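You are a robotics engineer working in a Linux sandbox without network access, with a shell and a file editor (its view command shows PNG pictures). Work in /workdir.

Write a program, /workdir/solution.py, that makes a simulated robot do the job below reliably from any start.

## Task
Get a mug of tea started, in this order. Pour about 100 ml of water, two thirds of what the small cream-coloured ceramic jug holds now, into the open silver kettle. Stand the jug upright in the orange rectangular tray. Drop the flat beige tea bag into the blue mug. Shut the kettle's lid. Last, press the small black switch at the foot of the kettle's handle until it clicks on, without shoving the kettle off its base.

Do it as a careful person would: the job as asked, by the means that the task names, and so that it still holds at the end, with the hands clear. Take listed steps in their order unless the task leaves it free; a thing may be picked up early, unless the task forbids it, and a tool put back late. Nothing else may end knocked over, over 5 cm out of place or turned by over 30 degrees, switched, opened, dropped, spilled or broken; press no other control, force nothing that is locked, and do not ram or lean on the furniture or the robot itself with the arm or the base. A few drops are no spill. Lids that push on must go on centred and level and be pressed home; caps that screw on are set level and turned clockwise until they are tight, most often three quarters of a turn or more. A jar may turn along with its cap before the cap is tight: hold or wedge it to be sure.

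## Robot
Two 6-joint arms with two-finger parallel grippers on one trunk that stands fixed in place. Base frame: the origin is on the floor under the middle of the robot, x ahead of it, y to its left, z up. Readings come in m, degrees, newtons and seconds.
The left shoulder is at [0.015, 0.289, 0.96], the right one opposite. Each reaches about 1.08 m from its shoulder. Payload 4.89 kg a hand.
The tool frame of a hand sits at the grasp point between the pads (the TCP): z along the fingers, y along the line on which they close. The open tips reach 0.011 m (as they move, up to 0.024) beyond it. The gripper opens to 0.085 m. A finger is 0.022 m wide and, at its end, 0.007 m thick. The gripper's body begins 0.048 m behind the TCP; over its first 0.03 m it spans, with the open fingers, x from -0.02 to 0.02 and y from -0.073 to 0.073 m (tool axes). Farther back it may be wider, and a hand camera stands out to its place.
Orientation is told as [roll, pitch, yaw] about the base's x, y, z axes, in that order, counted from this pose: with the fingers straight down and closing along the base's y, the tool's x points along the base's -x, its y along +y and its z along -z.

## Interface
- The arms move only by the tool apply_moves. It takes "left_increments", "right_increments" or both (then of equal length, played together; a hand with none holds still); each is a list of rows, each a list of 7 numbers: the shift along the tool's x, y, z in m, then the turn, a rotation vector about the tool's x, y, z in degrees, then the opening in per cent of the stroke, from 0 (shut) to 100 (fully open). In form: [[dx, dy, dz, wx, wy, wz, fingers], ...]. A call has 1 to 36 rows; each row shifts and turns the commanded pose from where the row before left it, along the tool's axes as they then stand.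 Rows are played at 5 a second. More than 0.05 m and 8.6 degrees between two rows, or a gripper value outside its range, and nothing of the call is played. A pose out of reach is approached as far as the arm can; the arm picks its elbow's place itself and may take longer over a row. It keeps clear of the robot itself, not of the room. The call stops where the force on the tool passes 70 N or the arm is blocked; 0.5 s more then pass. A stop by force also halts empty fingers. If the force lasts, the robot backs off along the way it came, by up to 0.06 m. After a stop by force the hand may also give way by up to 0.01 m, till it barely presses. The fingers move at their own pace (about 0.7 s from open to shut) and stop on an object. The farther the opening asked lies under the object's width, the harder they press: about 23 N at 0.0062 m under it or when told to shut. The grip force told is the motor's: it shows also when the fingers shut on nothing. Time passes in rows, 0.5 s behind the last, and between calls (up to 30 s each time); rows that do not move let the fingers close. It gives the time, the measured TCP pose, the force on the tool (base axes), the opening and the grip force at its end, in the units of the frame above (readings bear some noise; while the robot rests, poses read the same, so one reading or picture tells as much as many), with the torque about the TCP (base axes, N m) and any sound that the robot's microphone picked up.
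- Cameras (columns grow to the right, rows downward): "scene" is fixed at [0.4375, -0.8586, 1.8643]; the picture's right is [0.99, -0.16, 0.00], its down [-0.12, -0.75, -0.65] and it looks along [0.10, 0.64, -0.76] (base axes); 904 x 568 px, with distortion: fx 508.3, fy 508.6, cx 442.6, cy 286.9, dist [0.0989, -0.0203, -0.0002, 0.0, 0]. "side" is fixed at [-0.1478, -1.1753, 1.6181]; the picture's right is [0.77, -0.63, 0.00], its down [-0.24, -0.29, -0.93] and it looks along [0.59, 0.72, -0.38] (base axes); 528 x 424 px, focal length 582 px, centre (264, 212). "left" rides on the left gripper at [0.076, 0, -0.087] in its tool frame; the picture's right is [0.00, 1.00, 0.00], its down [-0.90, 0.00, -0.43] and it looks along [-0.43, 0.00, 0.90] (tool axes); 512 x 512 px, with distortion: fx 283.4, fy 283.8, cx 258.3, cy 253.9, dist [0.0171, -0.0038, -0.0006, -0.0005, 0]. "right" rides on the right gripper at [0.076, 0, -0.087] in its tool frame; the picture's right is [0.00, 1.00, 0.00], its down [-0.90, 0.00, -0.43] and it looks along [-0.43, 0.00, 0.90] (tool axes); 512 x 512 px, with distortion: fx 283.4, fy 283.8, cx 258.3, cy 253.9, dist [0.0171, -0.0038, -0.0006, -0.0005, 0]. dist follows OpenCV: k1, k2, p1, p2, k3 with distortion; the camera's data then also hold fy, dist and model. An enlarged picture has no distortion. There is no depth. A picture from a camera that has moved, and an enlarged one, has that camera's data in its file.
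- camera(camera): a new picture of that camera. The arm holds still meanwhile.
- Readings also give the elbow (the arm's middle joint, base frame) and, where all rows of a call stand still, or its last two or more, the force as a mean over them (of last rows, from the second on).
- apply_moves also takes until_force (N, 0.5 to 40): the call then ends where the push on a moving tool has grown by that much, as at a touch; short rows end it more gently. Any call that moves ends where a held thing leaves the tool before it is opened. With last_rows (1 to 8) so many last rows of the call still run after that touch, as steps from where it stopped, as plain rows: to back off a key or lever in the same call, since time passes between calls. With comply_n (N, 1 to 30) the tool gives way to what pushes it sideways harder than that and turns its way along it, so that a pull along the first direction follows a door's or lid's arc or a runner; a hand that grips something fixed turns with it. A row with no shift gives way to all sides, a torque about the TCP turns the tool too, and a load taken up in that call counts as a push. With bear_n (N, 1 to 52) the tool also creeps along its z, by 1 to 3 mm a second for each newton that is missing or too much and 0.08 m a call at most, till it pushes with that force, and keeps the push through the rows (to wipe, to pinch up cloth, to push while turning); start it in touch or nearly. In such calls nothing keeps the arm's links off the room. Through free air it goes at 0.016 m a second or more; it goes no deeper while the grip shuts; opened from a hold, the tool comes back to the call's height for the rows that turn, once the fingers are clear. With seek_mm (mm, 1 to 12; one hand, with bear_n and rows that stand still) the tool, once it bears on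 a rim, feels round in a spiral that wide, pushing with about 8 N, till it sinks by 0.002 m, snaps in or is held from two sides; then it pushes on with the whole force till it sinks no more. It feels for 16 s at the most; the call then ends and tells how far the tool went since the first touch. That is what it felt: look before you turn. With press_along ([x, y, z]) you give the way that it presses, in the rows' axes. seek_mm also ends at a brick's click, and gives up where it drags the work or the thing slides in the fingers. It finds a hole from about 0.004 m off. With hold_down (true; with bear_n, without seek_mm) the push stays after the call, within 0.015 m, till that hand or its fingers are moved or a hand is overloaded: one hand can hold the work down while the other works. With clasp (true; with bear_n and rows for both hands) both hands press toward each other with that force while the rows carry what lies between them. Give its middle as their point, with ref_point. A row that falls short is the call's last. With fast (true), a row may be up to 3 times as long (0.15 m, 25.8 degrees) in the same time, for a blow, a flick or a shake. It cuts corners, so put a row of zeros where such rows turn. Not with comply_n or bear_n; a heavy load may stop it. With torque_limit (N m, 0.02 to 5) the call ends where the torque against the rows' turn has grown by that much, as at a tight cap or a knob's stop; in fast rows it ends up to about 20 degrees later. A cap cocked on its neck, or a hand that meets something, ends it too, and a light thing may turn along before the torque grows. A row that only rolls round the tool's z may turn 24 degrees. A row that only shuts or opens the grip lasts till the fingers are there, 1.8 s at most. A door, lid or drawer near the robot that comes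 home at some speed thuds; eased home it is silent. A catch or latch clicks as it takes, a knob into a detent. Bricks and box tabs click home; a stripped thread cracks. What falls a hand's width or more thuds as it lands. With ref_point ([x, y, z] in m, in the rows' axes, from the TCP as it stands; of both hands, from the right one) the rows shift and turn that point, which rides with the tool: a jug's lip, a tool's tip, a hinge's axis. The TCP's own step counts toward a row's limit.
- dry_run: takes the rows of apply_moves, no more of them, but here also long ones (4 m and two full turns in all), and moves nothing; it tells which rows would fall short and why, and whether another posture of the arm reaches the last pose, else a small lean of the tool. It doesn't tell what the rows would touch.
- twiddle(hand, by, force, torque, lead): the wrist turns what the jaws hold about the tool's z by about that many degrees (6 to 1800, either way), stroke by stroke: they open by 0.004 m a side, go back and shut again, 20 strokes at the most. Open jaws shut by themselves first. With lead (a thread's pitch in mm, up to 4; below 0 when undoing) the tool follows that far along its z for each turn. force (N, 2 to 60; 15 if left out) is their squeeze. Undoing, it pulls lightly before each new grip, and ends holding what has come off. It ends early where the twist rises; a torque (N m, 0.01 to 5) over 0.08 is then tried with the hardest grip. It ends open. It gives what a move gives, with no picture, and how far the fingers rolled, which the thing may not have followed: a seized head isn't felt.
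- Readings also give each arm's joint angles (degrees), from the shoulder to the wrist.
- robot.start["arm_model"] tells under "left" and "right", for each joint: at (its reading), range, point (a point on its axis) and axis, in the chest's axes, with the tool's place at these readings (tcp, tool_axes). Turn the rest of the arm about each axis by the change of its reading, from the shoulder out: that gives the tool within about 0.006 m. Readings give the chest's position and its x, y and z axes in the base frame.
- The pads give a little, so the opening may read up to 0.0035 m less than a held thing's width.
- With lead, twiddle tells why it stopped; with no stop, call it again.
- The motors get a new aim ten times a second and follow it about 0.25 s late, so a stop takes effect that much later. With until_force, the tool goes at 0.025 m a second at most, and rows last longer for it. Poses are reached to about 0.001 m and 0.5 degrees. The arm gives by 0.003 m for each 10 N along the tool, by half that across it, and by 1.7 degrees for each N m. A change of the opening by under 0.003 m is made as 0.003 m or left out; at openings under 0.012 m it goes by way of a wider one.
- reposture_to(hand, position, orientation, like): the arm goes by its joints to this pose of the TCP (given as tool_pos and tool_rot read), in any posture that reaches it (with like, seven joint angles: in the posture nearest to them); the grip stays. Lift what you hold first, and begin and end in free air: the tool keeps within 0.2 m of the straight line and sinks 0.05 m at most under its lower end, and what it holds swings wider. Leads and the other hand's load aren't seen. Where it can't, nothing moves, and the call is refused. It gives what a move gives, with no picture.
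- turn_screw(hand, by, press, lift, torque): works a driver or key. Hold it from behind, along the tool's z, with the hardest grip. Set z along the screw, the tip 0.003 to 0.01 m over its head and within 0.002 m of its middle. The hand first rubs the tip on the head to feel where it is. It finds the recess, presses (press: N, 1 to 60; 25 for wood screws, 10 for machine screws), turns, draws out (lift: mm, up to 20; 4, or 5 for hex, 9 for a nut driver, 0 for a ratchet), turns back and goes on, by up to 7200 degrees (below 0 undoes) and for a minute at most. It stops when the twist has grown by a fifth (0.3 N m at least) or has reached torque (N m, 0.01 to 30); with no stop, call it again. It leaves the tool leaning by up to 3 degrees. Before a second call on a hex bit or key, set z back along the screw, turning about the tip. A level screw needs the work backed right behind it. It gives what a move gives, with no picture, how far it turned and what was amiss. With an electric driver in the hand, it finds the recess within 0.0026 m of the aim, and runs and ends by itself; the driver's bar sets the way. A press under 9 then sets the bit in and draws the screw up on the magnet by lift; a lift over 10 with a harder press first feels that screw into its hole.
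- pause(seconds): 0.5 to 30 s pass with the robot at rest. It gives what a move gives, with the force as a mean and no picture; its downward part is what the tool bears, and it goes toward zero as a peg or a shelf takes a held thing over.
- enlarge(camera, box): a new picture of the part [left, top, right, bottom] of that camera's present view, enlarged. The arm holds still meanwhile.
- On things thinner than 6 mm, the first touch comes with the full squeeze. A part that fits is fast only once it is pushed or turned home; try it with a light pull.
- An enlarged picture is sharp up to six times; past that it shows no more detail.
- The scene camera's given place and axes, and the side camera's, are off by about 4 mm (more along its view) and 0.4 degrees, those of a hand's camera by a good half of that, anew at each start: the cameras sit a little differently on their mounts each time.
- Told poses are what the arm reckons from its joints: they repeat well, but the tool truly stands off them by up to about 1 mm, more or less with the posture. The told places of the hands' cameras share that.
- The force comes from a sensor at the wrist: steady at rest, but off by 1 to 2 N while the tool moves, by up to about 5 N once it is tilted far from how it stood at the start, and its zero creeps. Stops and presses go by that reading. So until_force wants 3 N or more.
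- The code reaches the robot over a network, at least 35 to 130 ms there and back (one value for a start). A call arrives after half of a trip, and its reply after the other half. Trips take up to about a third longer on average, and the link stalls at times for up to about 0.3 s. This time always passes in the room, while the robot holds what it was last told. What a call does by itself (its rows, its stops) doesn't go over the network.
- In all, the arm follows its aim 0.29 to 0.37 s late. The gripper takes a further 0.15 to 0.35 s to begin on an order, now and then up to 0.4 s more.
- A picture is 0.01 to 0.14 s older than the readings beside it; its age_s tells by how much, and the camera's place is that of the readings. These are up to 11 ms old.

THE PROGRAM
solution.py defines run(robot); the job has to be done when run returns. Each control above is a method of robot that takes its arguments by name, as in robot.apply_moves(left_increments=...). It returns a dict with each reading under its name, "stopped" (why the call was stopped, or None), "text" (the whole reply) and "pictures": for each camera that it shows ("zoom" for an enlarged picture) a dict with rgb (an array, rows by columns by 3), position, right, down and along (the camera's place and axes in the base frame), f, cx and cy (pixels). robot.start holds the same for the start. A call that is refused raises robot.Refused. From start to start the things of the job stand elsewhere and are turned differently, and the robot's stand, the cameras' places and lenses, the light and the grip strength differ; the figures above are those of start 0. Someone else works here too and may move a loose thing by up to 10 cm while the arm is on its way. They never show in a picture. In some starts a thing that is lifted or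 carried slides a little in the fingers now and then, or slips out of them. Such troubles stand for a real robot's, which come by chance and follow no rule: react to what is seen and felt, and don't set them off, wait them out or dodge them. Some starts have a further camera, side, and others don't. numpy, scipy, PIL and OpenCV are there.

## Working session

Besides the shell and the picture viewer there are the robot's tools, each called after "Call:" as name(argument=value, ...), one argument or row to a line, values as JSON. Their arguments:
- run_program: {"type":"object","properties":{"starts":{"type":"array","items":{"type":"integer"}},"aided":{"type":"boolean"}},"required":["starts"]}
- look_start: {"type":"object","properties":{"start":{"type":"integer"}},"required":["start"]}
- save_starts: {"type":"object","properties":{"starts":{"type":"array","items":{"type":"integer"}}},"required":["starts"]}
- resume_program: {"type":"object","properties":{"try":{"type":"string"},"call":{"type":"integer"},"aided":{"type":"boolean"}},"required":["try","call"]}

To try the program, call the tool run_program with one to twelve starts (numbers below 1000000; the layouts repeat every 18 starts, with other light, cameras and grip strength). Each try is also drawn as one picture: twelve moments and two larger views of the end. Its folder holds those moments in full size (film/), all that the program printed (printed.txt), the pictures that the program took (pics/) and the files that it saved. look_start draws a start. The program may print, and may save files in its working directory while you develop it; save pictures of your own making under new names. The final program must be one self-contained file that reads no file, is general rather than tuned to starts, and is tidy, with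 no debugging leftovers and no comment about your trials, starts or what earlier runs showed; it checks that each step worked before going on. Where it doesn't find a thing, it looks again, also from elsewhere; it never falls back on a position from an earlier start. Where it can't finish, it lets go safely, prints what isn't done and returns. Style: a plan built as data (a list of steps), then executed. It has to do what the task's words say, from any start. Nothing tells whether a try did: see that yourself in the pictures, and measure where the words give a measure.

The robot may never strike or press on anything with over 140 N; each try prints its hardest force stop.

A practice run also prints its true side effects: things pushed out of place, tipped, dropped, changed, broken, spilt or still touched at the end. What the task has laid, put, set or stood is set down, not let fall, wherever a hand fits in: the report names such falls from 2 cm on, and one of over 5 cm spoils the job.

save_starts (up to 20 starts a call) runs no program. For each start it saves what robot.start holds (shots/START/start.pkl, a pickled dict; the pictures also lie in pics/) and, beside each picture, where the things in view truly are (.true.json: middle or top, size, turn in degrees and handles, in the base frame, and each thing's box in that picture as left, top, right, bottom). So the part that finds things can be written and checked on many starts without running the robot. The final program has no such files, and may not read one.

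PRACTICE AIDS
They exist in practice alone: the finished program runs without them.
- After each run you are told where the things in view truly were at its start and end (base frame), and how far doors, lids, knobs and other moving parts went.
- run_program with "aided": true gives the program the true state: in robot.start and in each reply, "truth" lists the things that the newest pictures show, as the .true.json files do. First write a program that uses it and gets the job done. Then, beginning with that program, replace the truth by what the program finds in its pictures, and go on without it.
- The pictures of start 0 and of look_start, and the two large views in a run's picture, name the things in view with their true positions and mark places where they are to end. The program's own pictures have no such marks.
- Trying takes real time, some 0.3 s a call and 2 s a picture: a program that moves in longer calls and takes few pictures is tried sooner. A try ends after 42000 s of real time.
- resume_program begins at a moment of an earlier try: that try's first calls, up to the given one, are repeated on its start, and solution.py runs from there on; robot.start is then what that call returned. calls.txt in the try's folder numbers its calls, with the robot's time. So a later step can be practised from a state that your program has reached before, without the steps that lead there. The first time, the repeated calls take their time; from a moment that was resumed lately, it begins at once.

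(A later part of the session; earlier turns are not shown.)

```bash
cd /workdir/src; cat z_aid.py z_fake.py z_res0.py z_res.py; cd ../dev; ls; cat off.py mont.py chan2.py
```

```text
# ================================================================ development aid
import pickle, sys
np.set_printoptions(precision=4, suppress=True)
TRUTH = {}; LOG = {'n': 0}
def absorb(reply):
    for t in reply.get('truth') or []:
        old = TRUTH.get(t['name'])
        if old and t['name'] in ('milk jug', 'parts tray', 'mug', 'tea bag', 'kettle') and apart(old['centre'], np.array(t['centre'])) > 0.012 and not (t['name'] == 'milk jug' and LOG['job'].holder) and old['centre'][2] < 1.04 and t['centre'][2] < 1.04:
            print('   moved', t['name'], old['centre'], old.get('yaw'), '->', t['centre'], t.get('yaw'), 't', LOG['job'].reply['t'], 'L', LOG['job'].left.pos.round(2), 'R', LOG['job'].right.pos.round(2))
        TRUTH[t['name']] = t
def true_thing(name):
    t = TRUTH[name]; c = np.r_[t['centre'][:2], COUNTER]
    if name == 'milk jug': return Thing(c - 0.0125 * az(t['yaw'] + 90.), t['yaw'] + 90.)
    if name == 'kettle': return Thing(c - 0.0295 * az(t['yaw']), t['yaw'])
    if name == 'mug': return Thing(c - 0.0195 * az(t['yaw']), t['yaw'])
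    if name == 'tea bag':
        q = np.array(t['corners']); d = max((q[0] - q[1], q[1] - q[2]), key=np.linalg.norm)
        return Thing(c, heading_of(d))
    return Thing(c, t['yaw'])
class Spy:
    def __init__(s, robot):
        s.r = robot; s.start = dict(robot.start); s.Refused = robot.Refused
        s.start.setdefault('arm_model', {'left': {'point': [[0.06, 0.42, 0]]}, 'right': {'point': [[0.06, -0.42, 0]]}})
    def __getattr__(s, k):
        f = getattr(s.r, k)
        def g(**kw):
            r = f(**kw); absorb(r)
            if k in ('camera', 'enlarge'):
                fs = []
                for i in range(1, 6): fs.append(sys._getframe(i).f_code.co_name)
                tag = [fr for fr in fs if fr not in ('g', '<genexpr>', 'look', 'look_at', 'sight', '<lambda>', '<listcomp>')][0]
                if 'sight' in fs: tag += '-' + sys._getframe(fs.index('sight') + 1).f_locals['name'].split()[-1]
                p = r['pictures']['zoom' if k == 'enlarge' else kw['camera']]
                pickle.dump({'pic': p, 'cam': kw['camera'], 'truth': dict(TRUTH), 'seen': [t['name'] for t in r.get('truth') or []], 'held': LOG['job'].holder and LOG['job'].in_hand,
                             'state': {a: b for a, b in LOG['job'].reply.items() if a not in ('pictures', 'truth', 'arm_model')}}, open('%03d_%s_%s%s.pkl' % (LOG['n'], tag, kw['camera'][0], 'z' if k == 'enlarge' else ''), 'wb'))
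                LOG['n'] += 1
            elif r.get('stopped') and 'as much as was asked' not in r['stopped']: print('   stop:', r['stopped'])
            if r.get('heard'): print('   heard', r['heard'], r['t'], r['right_wrist_force'], r['right_tool_pos'])
            return r
        return g
_init = Job.__init__
def init(self, robot):
    LOG['job'] = self; _init(self, Spy(robot)); absorb(robot.start)
Job.__init__ = init
LOOKS = {"jug": (JUG_HEIGHT, 0.05, 84, 0.17), "tray": (TRAY_HEIGHT, 0.12, 66, 0.3), "mug": (MUG_HEIGHT, 0.05, 84, 0.17), "tea bag": (BAG_HEIGHT, 0.05, 84, 0.19)}
def faker(true_name, h):
    def f(view, near, within, hidden=None):
        if true_name not in TRUTH: return None
        t = true_thing(true_name); uv = view.project(t.at + h * Z); size = np.array(view.rgb.shape[1::-1])
        t.score = 1 / (1 + apart(t.at, near))
        return t if apart(t.at, near) < within and (uv > 0).all() and (uv < size).all() else None
    return f
find_jug, find_tray, find_mug, find_bag, find_kettle = faker('milk jug', 0.1), faker('parts tray', 0.04), faker('mug', 0.09), faker('tea bag', 0), faker('kettle', 0.1)
FINDERS = {"jug": find_jug, "tray": find_tray, "mug": find_mug, "tea bag": find_bag}
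fit_kettle = lambda views, guess: true_thing('kettle')
def fit_held_jug(view, foot, axes):
    t = TRUTH['milk jug']; arm = LOG['job'].holder
    if t['tilt'] > 2 or abs(t['foot_top_z'][0] - foot[2]) > 0.003: print('   held', arm.side, 'open', arm.opening, 'tilt', t['tilt'], 'foot', t['foot_top_z'][0], 'model', round(foot[2], 4), 't', LOG['job'].reply['t'])
    return foot, axes
LEV = [0.057, 0.022]
water_level = lambda view, foot, axes: LEV.pop(0) if LEV else 0.022
def bag_in_mug(view, at): return apart(TRUTH['tea bag']['centre'], at) < 0.03 and TRUTH['tea bag']['centre'][2] < 0.99
lid_gap = lambda view, kettle: 0
find_paddle = lambda view, paddle, heading: paddle
_arm=Arm.__init__
def arm_init(self,job,side):
    st=job.robot.start
    if side not in st['pictures']: st['pictures']=dict(st['pictures'],**job.robot.r.camera(camera=side)['pictures'])
    _arm(self,job,side)
Arm.__init__=arm_init
def cam_pose(eye,target):
    a=(target-eye)/np.linalg.norm(target-eye); r=-np.cross(a,Z); r/=np.linalg.norm(r); d=np.cross(a,r)
    C=np.array([[0,1,0],[-0.903,0,-0.4295],[-0.4295,0,0.903]]).T
    R=np.array([r,d,a]).T@C.T
    return eye-R@CAMERA,R
def watch(job):
    a=job.left; a.grip=100*0.062/STROKE; home=a.pos.copy()
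    def see(tag):
        a.look([156,200,356,400]); print(tag,a.pos,a.opening,a.reading('gripper_force'),TRUTH['tea bag']['centre'])
    for w in (0.026,0.02,0.015):
        for rise, width in ((0.0035, 0.04), (0.002, w)):
            a.shift(rise * Z, 0.003); a.set_grip(width)
        a.shift(0.04*Z,0.01); see('held %g'%w)
        a.follow([(a.pos+d,a.rot) for d in(0.05*Y+0.03*Z,-0.03*Y,0*Y)],step=0.04); see('moved')
        a.shift(-0.036*Z,0.01); a.set_grip(0.062); a.shift(0.03*Z); see('let go')
        b=true_thing('tea bag'); a.go(b.at+0.027*Z,a.rot,step=0.01); a.touch(-0.016*Z,4)
PLAN[:]=[('watch',watch)]
base.py
chan.py
chan2.py
model.py
mont.py
off.py
t1.py
t10.py
t11.py
t12.py
t13.py
t14.py
t15.py
t16.py
t17.py
t18.py
t19.py
t2.py
t20.py
t21.pkl
t21.py
t22.py
t23.py
t24.py
t25.py
t3.py
t4.py
t4b.py
t4c.py
t5.py
t6.py
t7.py
t8.py
t9.py
truth.py
x1.py
x2.py
x3.py
x4.py
"""offline Job with true places"""
import sys,types; sys.path.insert(0,'/workdir/dev')
import numpy as np
from truth import truth,start
def load(*tails):
    src=''.join(open('/workdir/src/'+f).read() for f in('a_head.py','b_view.py','c_steps.py')+tails)
    m=types.ModuleType('sol'); sys.modules['sol']=m; exec(compile(src,'sol','exec'),m.__dict__); return m
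def true_thing(m,t):
    name=t['name']; c=np.r_[t['centre'][:2],m.COUNTER]; az=m.az
    if name == 'milk jug': return m.Thing(c - 0.0125 * az(t['yaw'] + 90.), t['yaw'] + 90.)
    if name == 'kettle': return m.Thing(c - 0.0295 * az(t['yaw']), t['yaw'])
    if name == 'mug': return m.Thing(c - 0.0195 * az(t['yaw']), t['yaw'])
    if name == 'tea bag':
        q = np.array(t['corners']); d = max((q[0] - q[1], q[1] - q[2]), key=np.linalg.norm)
        return m.Thing(c, m.heading_of(d))
    return m.Thing(c, t['yaw'])
NAMES={'jug':'milk jug','tray':'parts tray','mug':'mug','tea bag':'tea bag','kettle':'kettle'}
def job(m,s):
    r=types.SimpleNamespace(start=start(s)); j=m.Job(r); T=truth(s)
    for k,n in NAMES.items():
        if k=='kettle': j.kettle=true_thing(m,T[n])
        else: j.things[k]=true_thing(m,T[n])
    return j
import sys,pickle,numpy as np,cv2
from PIL import Image
def load(f):
    if f.endswith('.pkl'): return pickle.load(open(f,'rb'))['pic']['rgb']
    return np.array(Image.open(f).convert('RGB'))
def mont(ims,out,cols=3,size=512,gamma=1.0):
    rows=(len(ims)+cols-1)//cols
    hs=[]
    sc=[]
    for a in ims:
        k=size/max(a.shape[:2]); a=cv2.resize(a,None,fx=k,fy=k,interpolation=cv2.INTER_AREA if k<1 else cv2.INTER_CUBIC)
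        if gamma!=1: a=(255*(a/255.)**gamma).astype(np.uint8)
        sc.append(a)
    H=max(a.shape[0] for a in sc)
    M=np.zeros((rows*H,cols*size,3),np.uint8)
    for i,a in enumerate(sc):
        M[(i//cols)*H:(i//cols)*H+a.shape[0],(i%cols)*size:(i%cols)*size+a.shape[1]]=a[:,:size]
    Image.fromarray(M).save(out)
if __name__=='__main__':
    out,cols,size,g=sys.argv[1:5]
    ims=[load(f) for f in sys.argv[5:]]; print([a.shape for a in ims])
    mont(ims,out,int(cols),int(size),float(g))
import sys,pickle,glob,cv2,numpy as np
sys.path.insert(0,'/workdir/dev'); from mont import *; from chan import chans
cols=int(sys.argv[1]); size=int(sys.argv[2]); ims=[load(f) for f in sys.argv[3:]]; out=[]
for i in range(0,len(ims),cols):
    g=ims[i:i+cols]; g+= [g[0]*0]*(cols-len(g)); C=[chans(a,1.5) for a in g]; out+=g+[c[0] for c in C]+[c[1] for c in C]
mont(out,'/workdir/view/a.png',cols,size)
```

```bash
cd /workdir; ls; ls runs | tr '\n' ' '; echo; ls runs/012_start216* | tr '\n' ' '; du -sh runs; df -h . | tail -1; ls shots | tr '\n' ' '
```

```text
__pycache__
dev
pics
runs
shots
solution.py
src
start0
view
002_start12 003_start12 004_start12 005_start12 006_start12 007_start12 008_start12 009_start109 009_start116 010_start202 010_start204 010_start205 010_start206 010_start207 010_start217 011_start205 012_start216 012_start218 012_start219 012_start220 012_start221 012_start222 012_start224 012_start226 012_start227 012_start229 012_start231 012_start233 013_start218 014_start218 
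000_search_rz.pkl 001_search_rz.pkl 002_search_lz.pkl 003_locate_kettle_lz.pkl 004_locate_kettle_lz.pkl 005_locate_kettle_lz.pkl 006_inspect-jug_rz.pkl 007_confirm-jug_rz.pkl 008_inspect-jug_rz.pkl 009_confirm-jug_lz.pkl 010_check_hold_lz.pkl 011_check_hold_lz.pkl 012_check_hold_lz.pkl 013_check_hold_lz.pkl 014_inspect-tray_rz.pkl 015_inspect-jug_rz.pkl 016_confirm-jug_rz.pkl 017_check_hold_rz.pkl 018_jug_to_tray_r.pkl 019_check_hold_rz.pkl 020_check_hold_rz.pkl 021_inspect-jug_rz.pkl 022_inspect-tray_rz.pkl 023_inspect-mug_lz.pkl 024_inspect-bag_lz.pkl 025_confirm-bag_lz.pkl 026_bag_to_mug_l.pkl 027_inspect-mug_lz.pkl 028_bag_to_mug_lz.pkl 029_locate_kettle_rz.pkl 030_locate_kettle_rz.pkl 031_shut_lid_rz.pkl 032_press_switch_rz.pkl 033_press_switch_rz.pkl calls.txt film film.png pics printed.txt solution.py 1.1G	runs
/dev/vda        252G  2.6G   79G   4% /
0 1 10 11 12 13 14 15 16 17 2 3 4 5 6 7 8 9 
```

```bash
cd /workdir; cat dev/chan.py; python3 dev/mont.py view/a.png 3 512 1 runs/012_start216/00[012]_search*.pkl runs/012_start224/00[012]_search*.pkl runs/012_start229/00[012]_search*.pkl
```

```text
import sys,pickle,glob,cv2,numpy as np
sys.path.insert(0,'/workdir/dev'); from mont import *
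def chans(a,s=1.0):
    L=np.log(cv2.GaussianBlur(a.astype(np.float32),(0,0),s)+8)
    g=L[...,1]-(L[...,0]+L[...,2])/2; w=L[...,0]-L[...,2]
    f=lambda x,k:np.repeat(np.clip(128+(x-np.median(x))*k,0,255).astype(np.uint8)[...,None],3,2)
    return f(g,1800),f(w,600)
if __name__=='__main__':
    ims=[load(f) for f in sys.argv[1:]]
    C=[chans(a) for a in ims]
    mont(ims+[c[0] for c in C]+[c[1] for c in C],'/workdir/view/a.png',len(ims),min(420,1900//len(ims)))
[(512, 512, 3), (512, 512, 3), (512, 512, 3), (512, 512, 3), (512, 512, 3), (512, 512, 3), (512, 512, 3), (512, 512, 3), (512, 512, 3)]
```

View /workdir/view/a.png

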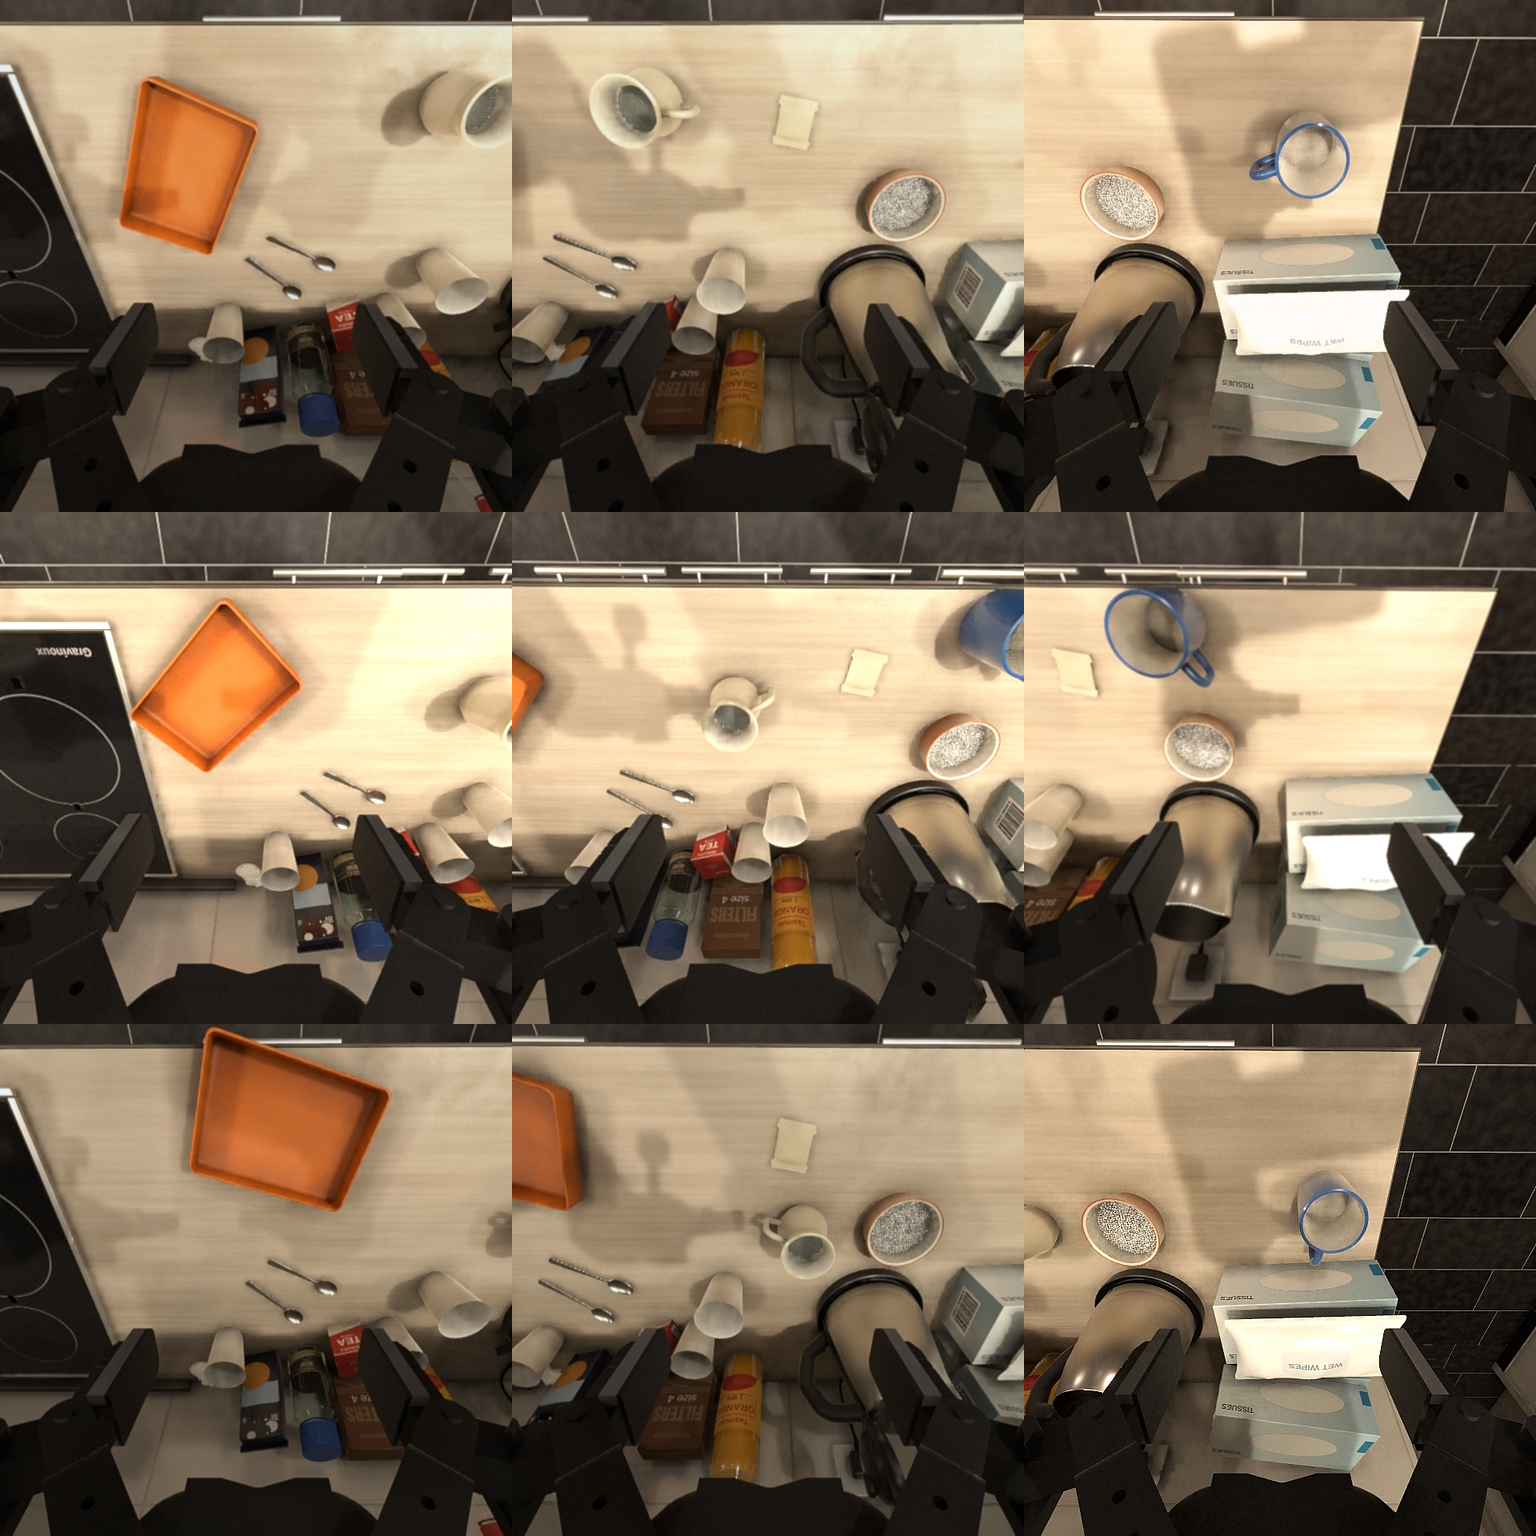

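```bash
cd /workdir; ls runs/014_start218; python3 dev/mont.py view/a.png 4 400 1 runs/012_start216/00[345]_*.pkl runs/012_start216/029*.pkl runs/012_start216/03[0-3]*.pkl runs/012_start216/01[0-2]*.pkl runs/012_start216/017*.pkl runs/012_start216/018*.pkl runs/012_start216/026*.pkl runs/012_start216/028*.pkl runs/014_start218/000*.pkl
```

```text
000_see_lz.pkl
001_see_lz.pkl
002_see_lz.pkl
003_see_lz.pkl
004_see_lz.pkl
005_see_lz.pkl
006_see_lz.pkl
007_see_lz.pkl
008_see_lz.pkl
calls.txt
film
film.png
pics
printed.txt
solution.py
[(512, 512, 3), (512, 512, 3), (512, 512, 3), (512, 512, 3), (512, 512, 3), (512, 512, 3), (512, 512, 3), (512, 512, 3), (512, 512, 3), (512, 512, 3), (512, 512, 3), (512, 512, 3), (512, 512, 3), (512, 512, 3), (512, 512, 3), (512, 512, 3)]
```

View /workdir/view/a.png

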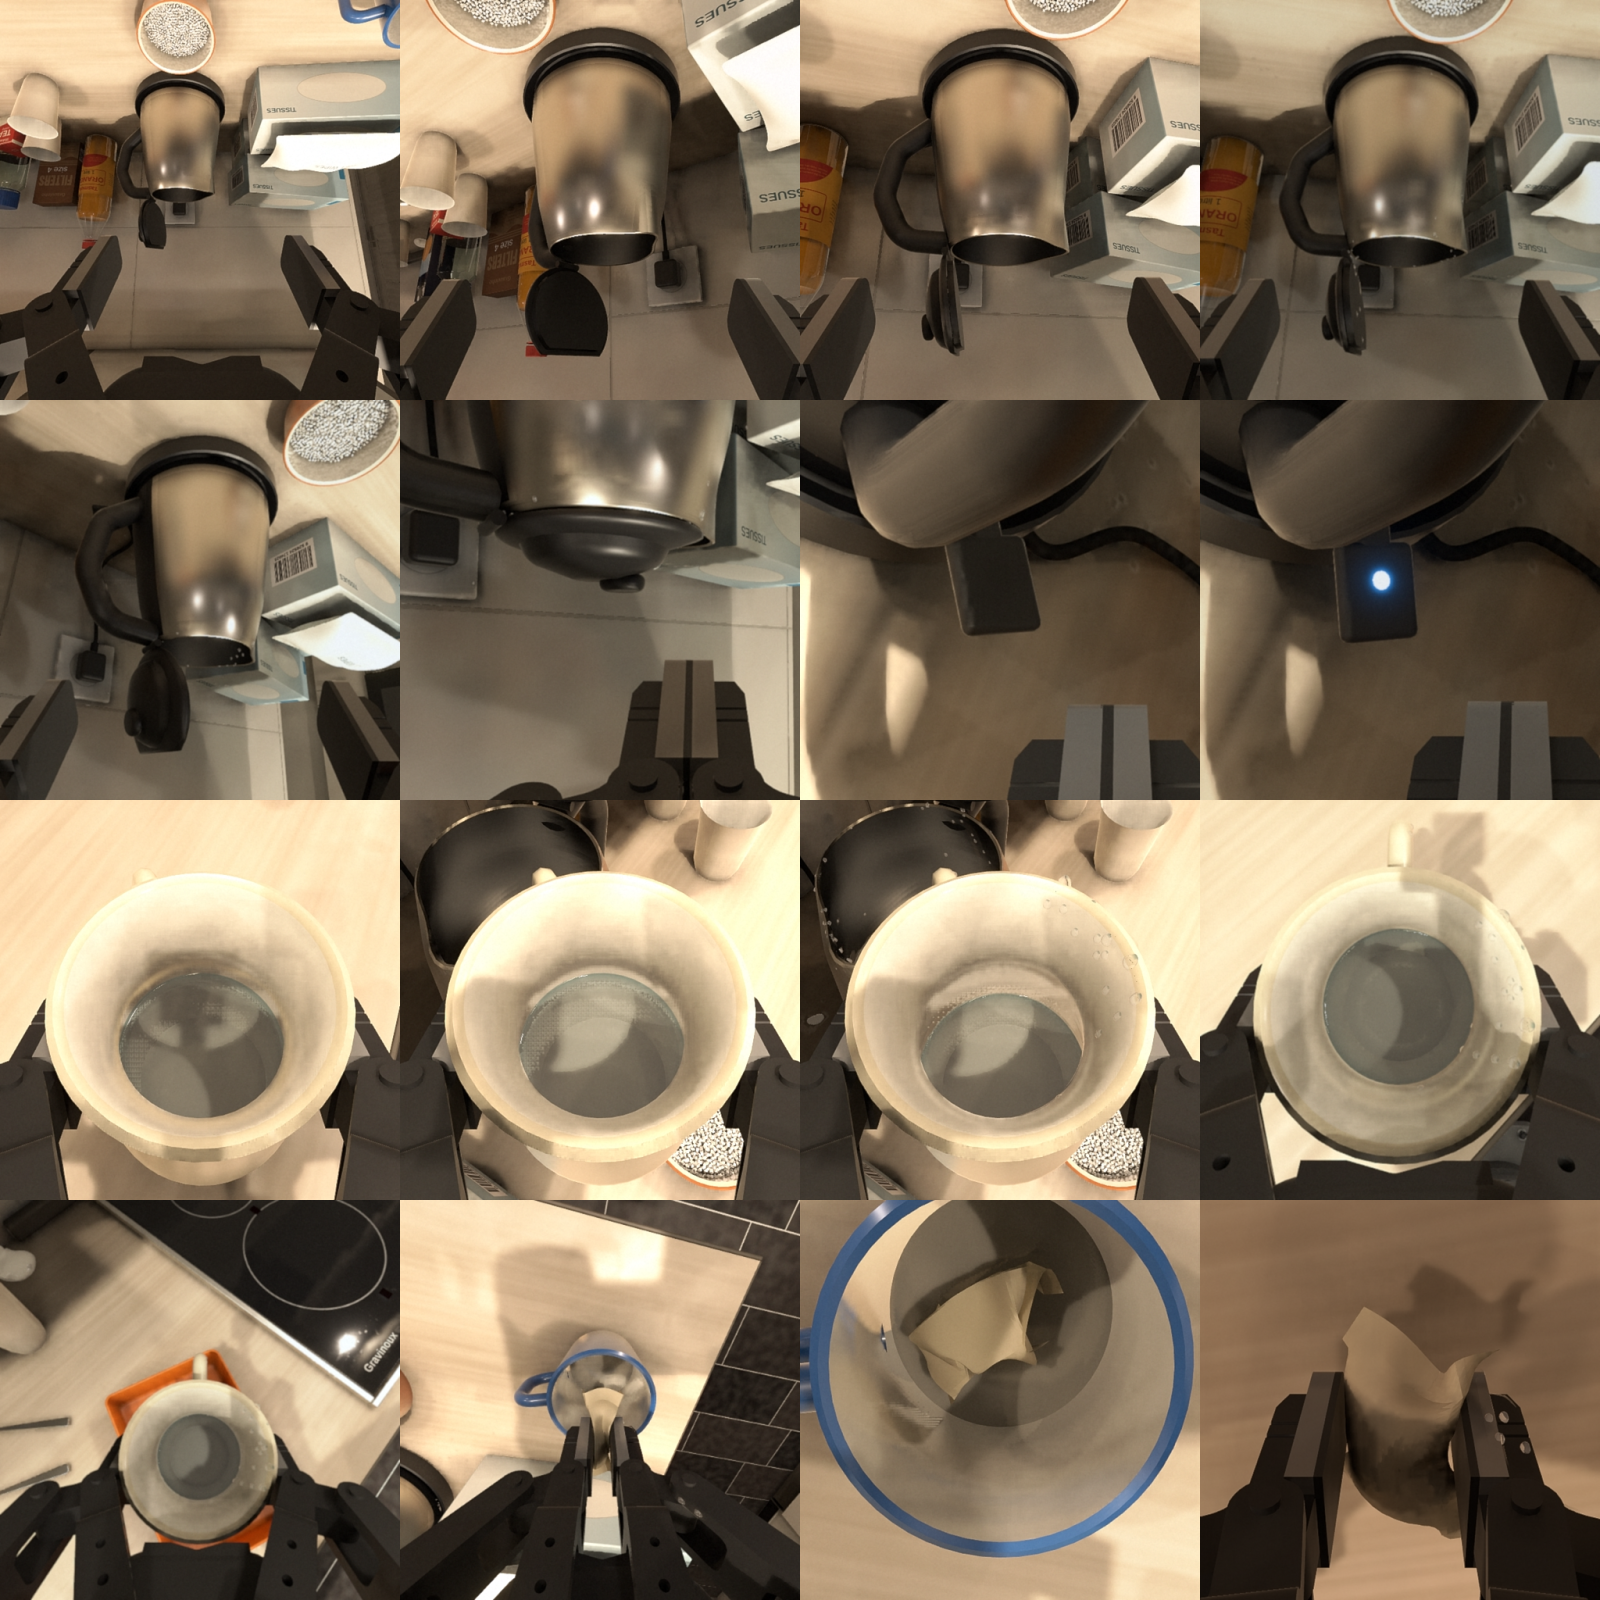

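```bash
cd /workdir; python3 dev/chan2.py 6 300 runs/012_start216/006_*.pkl runs/012_start224/006_*.pkl runs/012_start222/006_*.pkl runs/012_start229/006_*.pkl $(ls runs/012_start219/*inspect-jug*.pkl | tail -1) $(ls runs/012_start224/*confirm-jug_lz.pkl | tail -1)  $(ls runs/012_start22[24]/*inspect-bag*.pkl) $(ls runs/012_start22[24]/*confirm-bag*.pkl) runs/014_start218/002*.pkl  $(ls runs/012_start224/*confirm-jug_rz.pkl | head -1)
```

```text
(no output)
```

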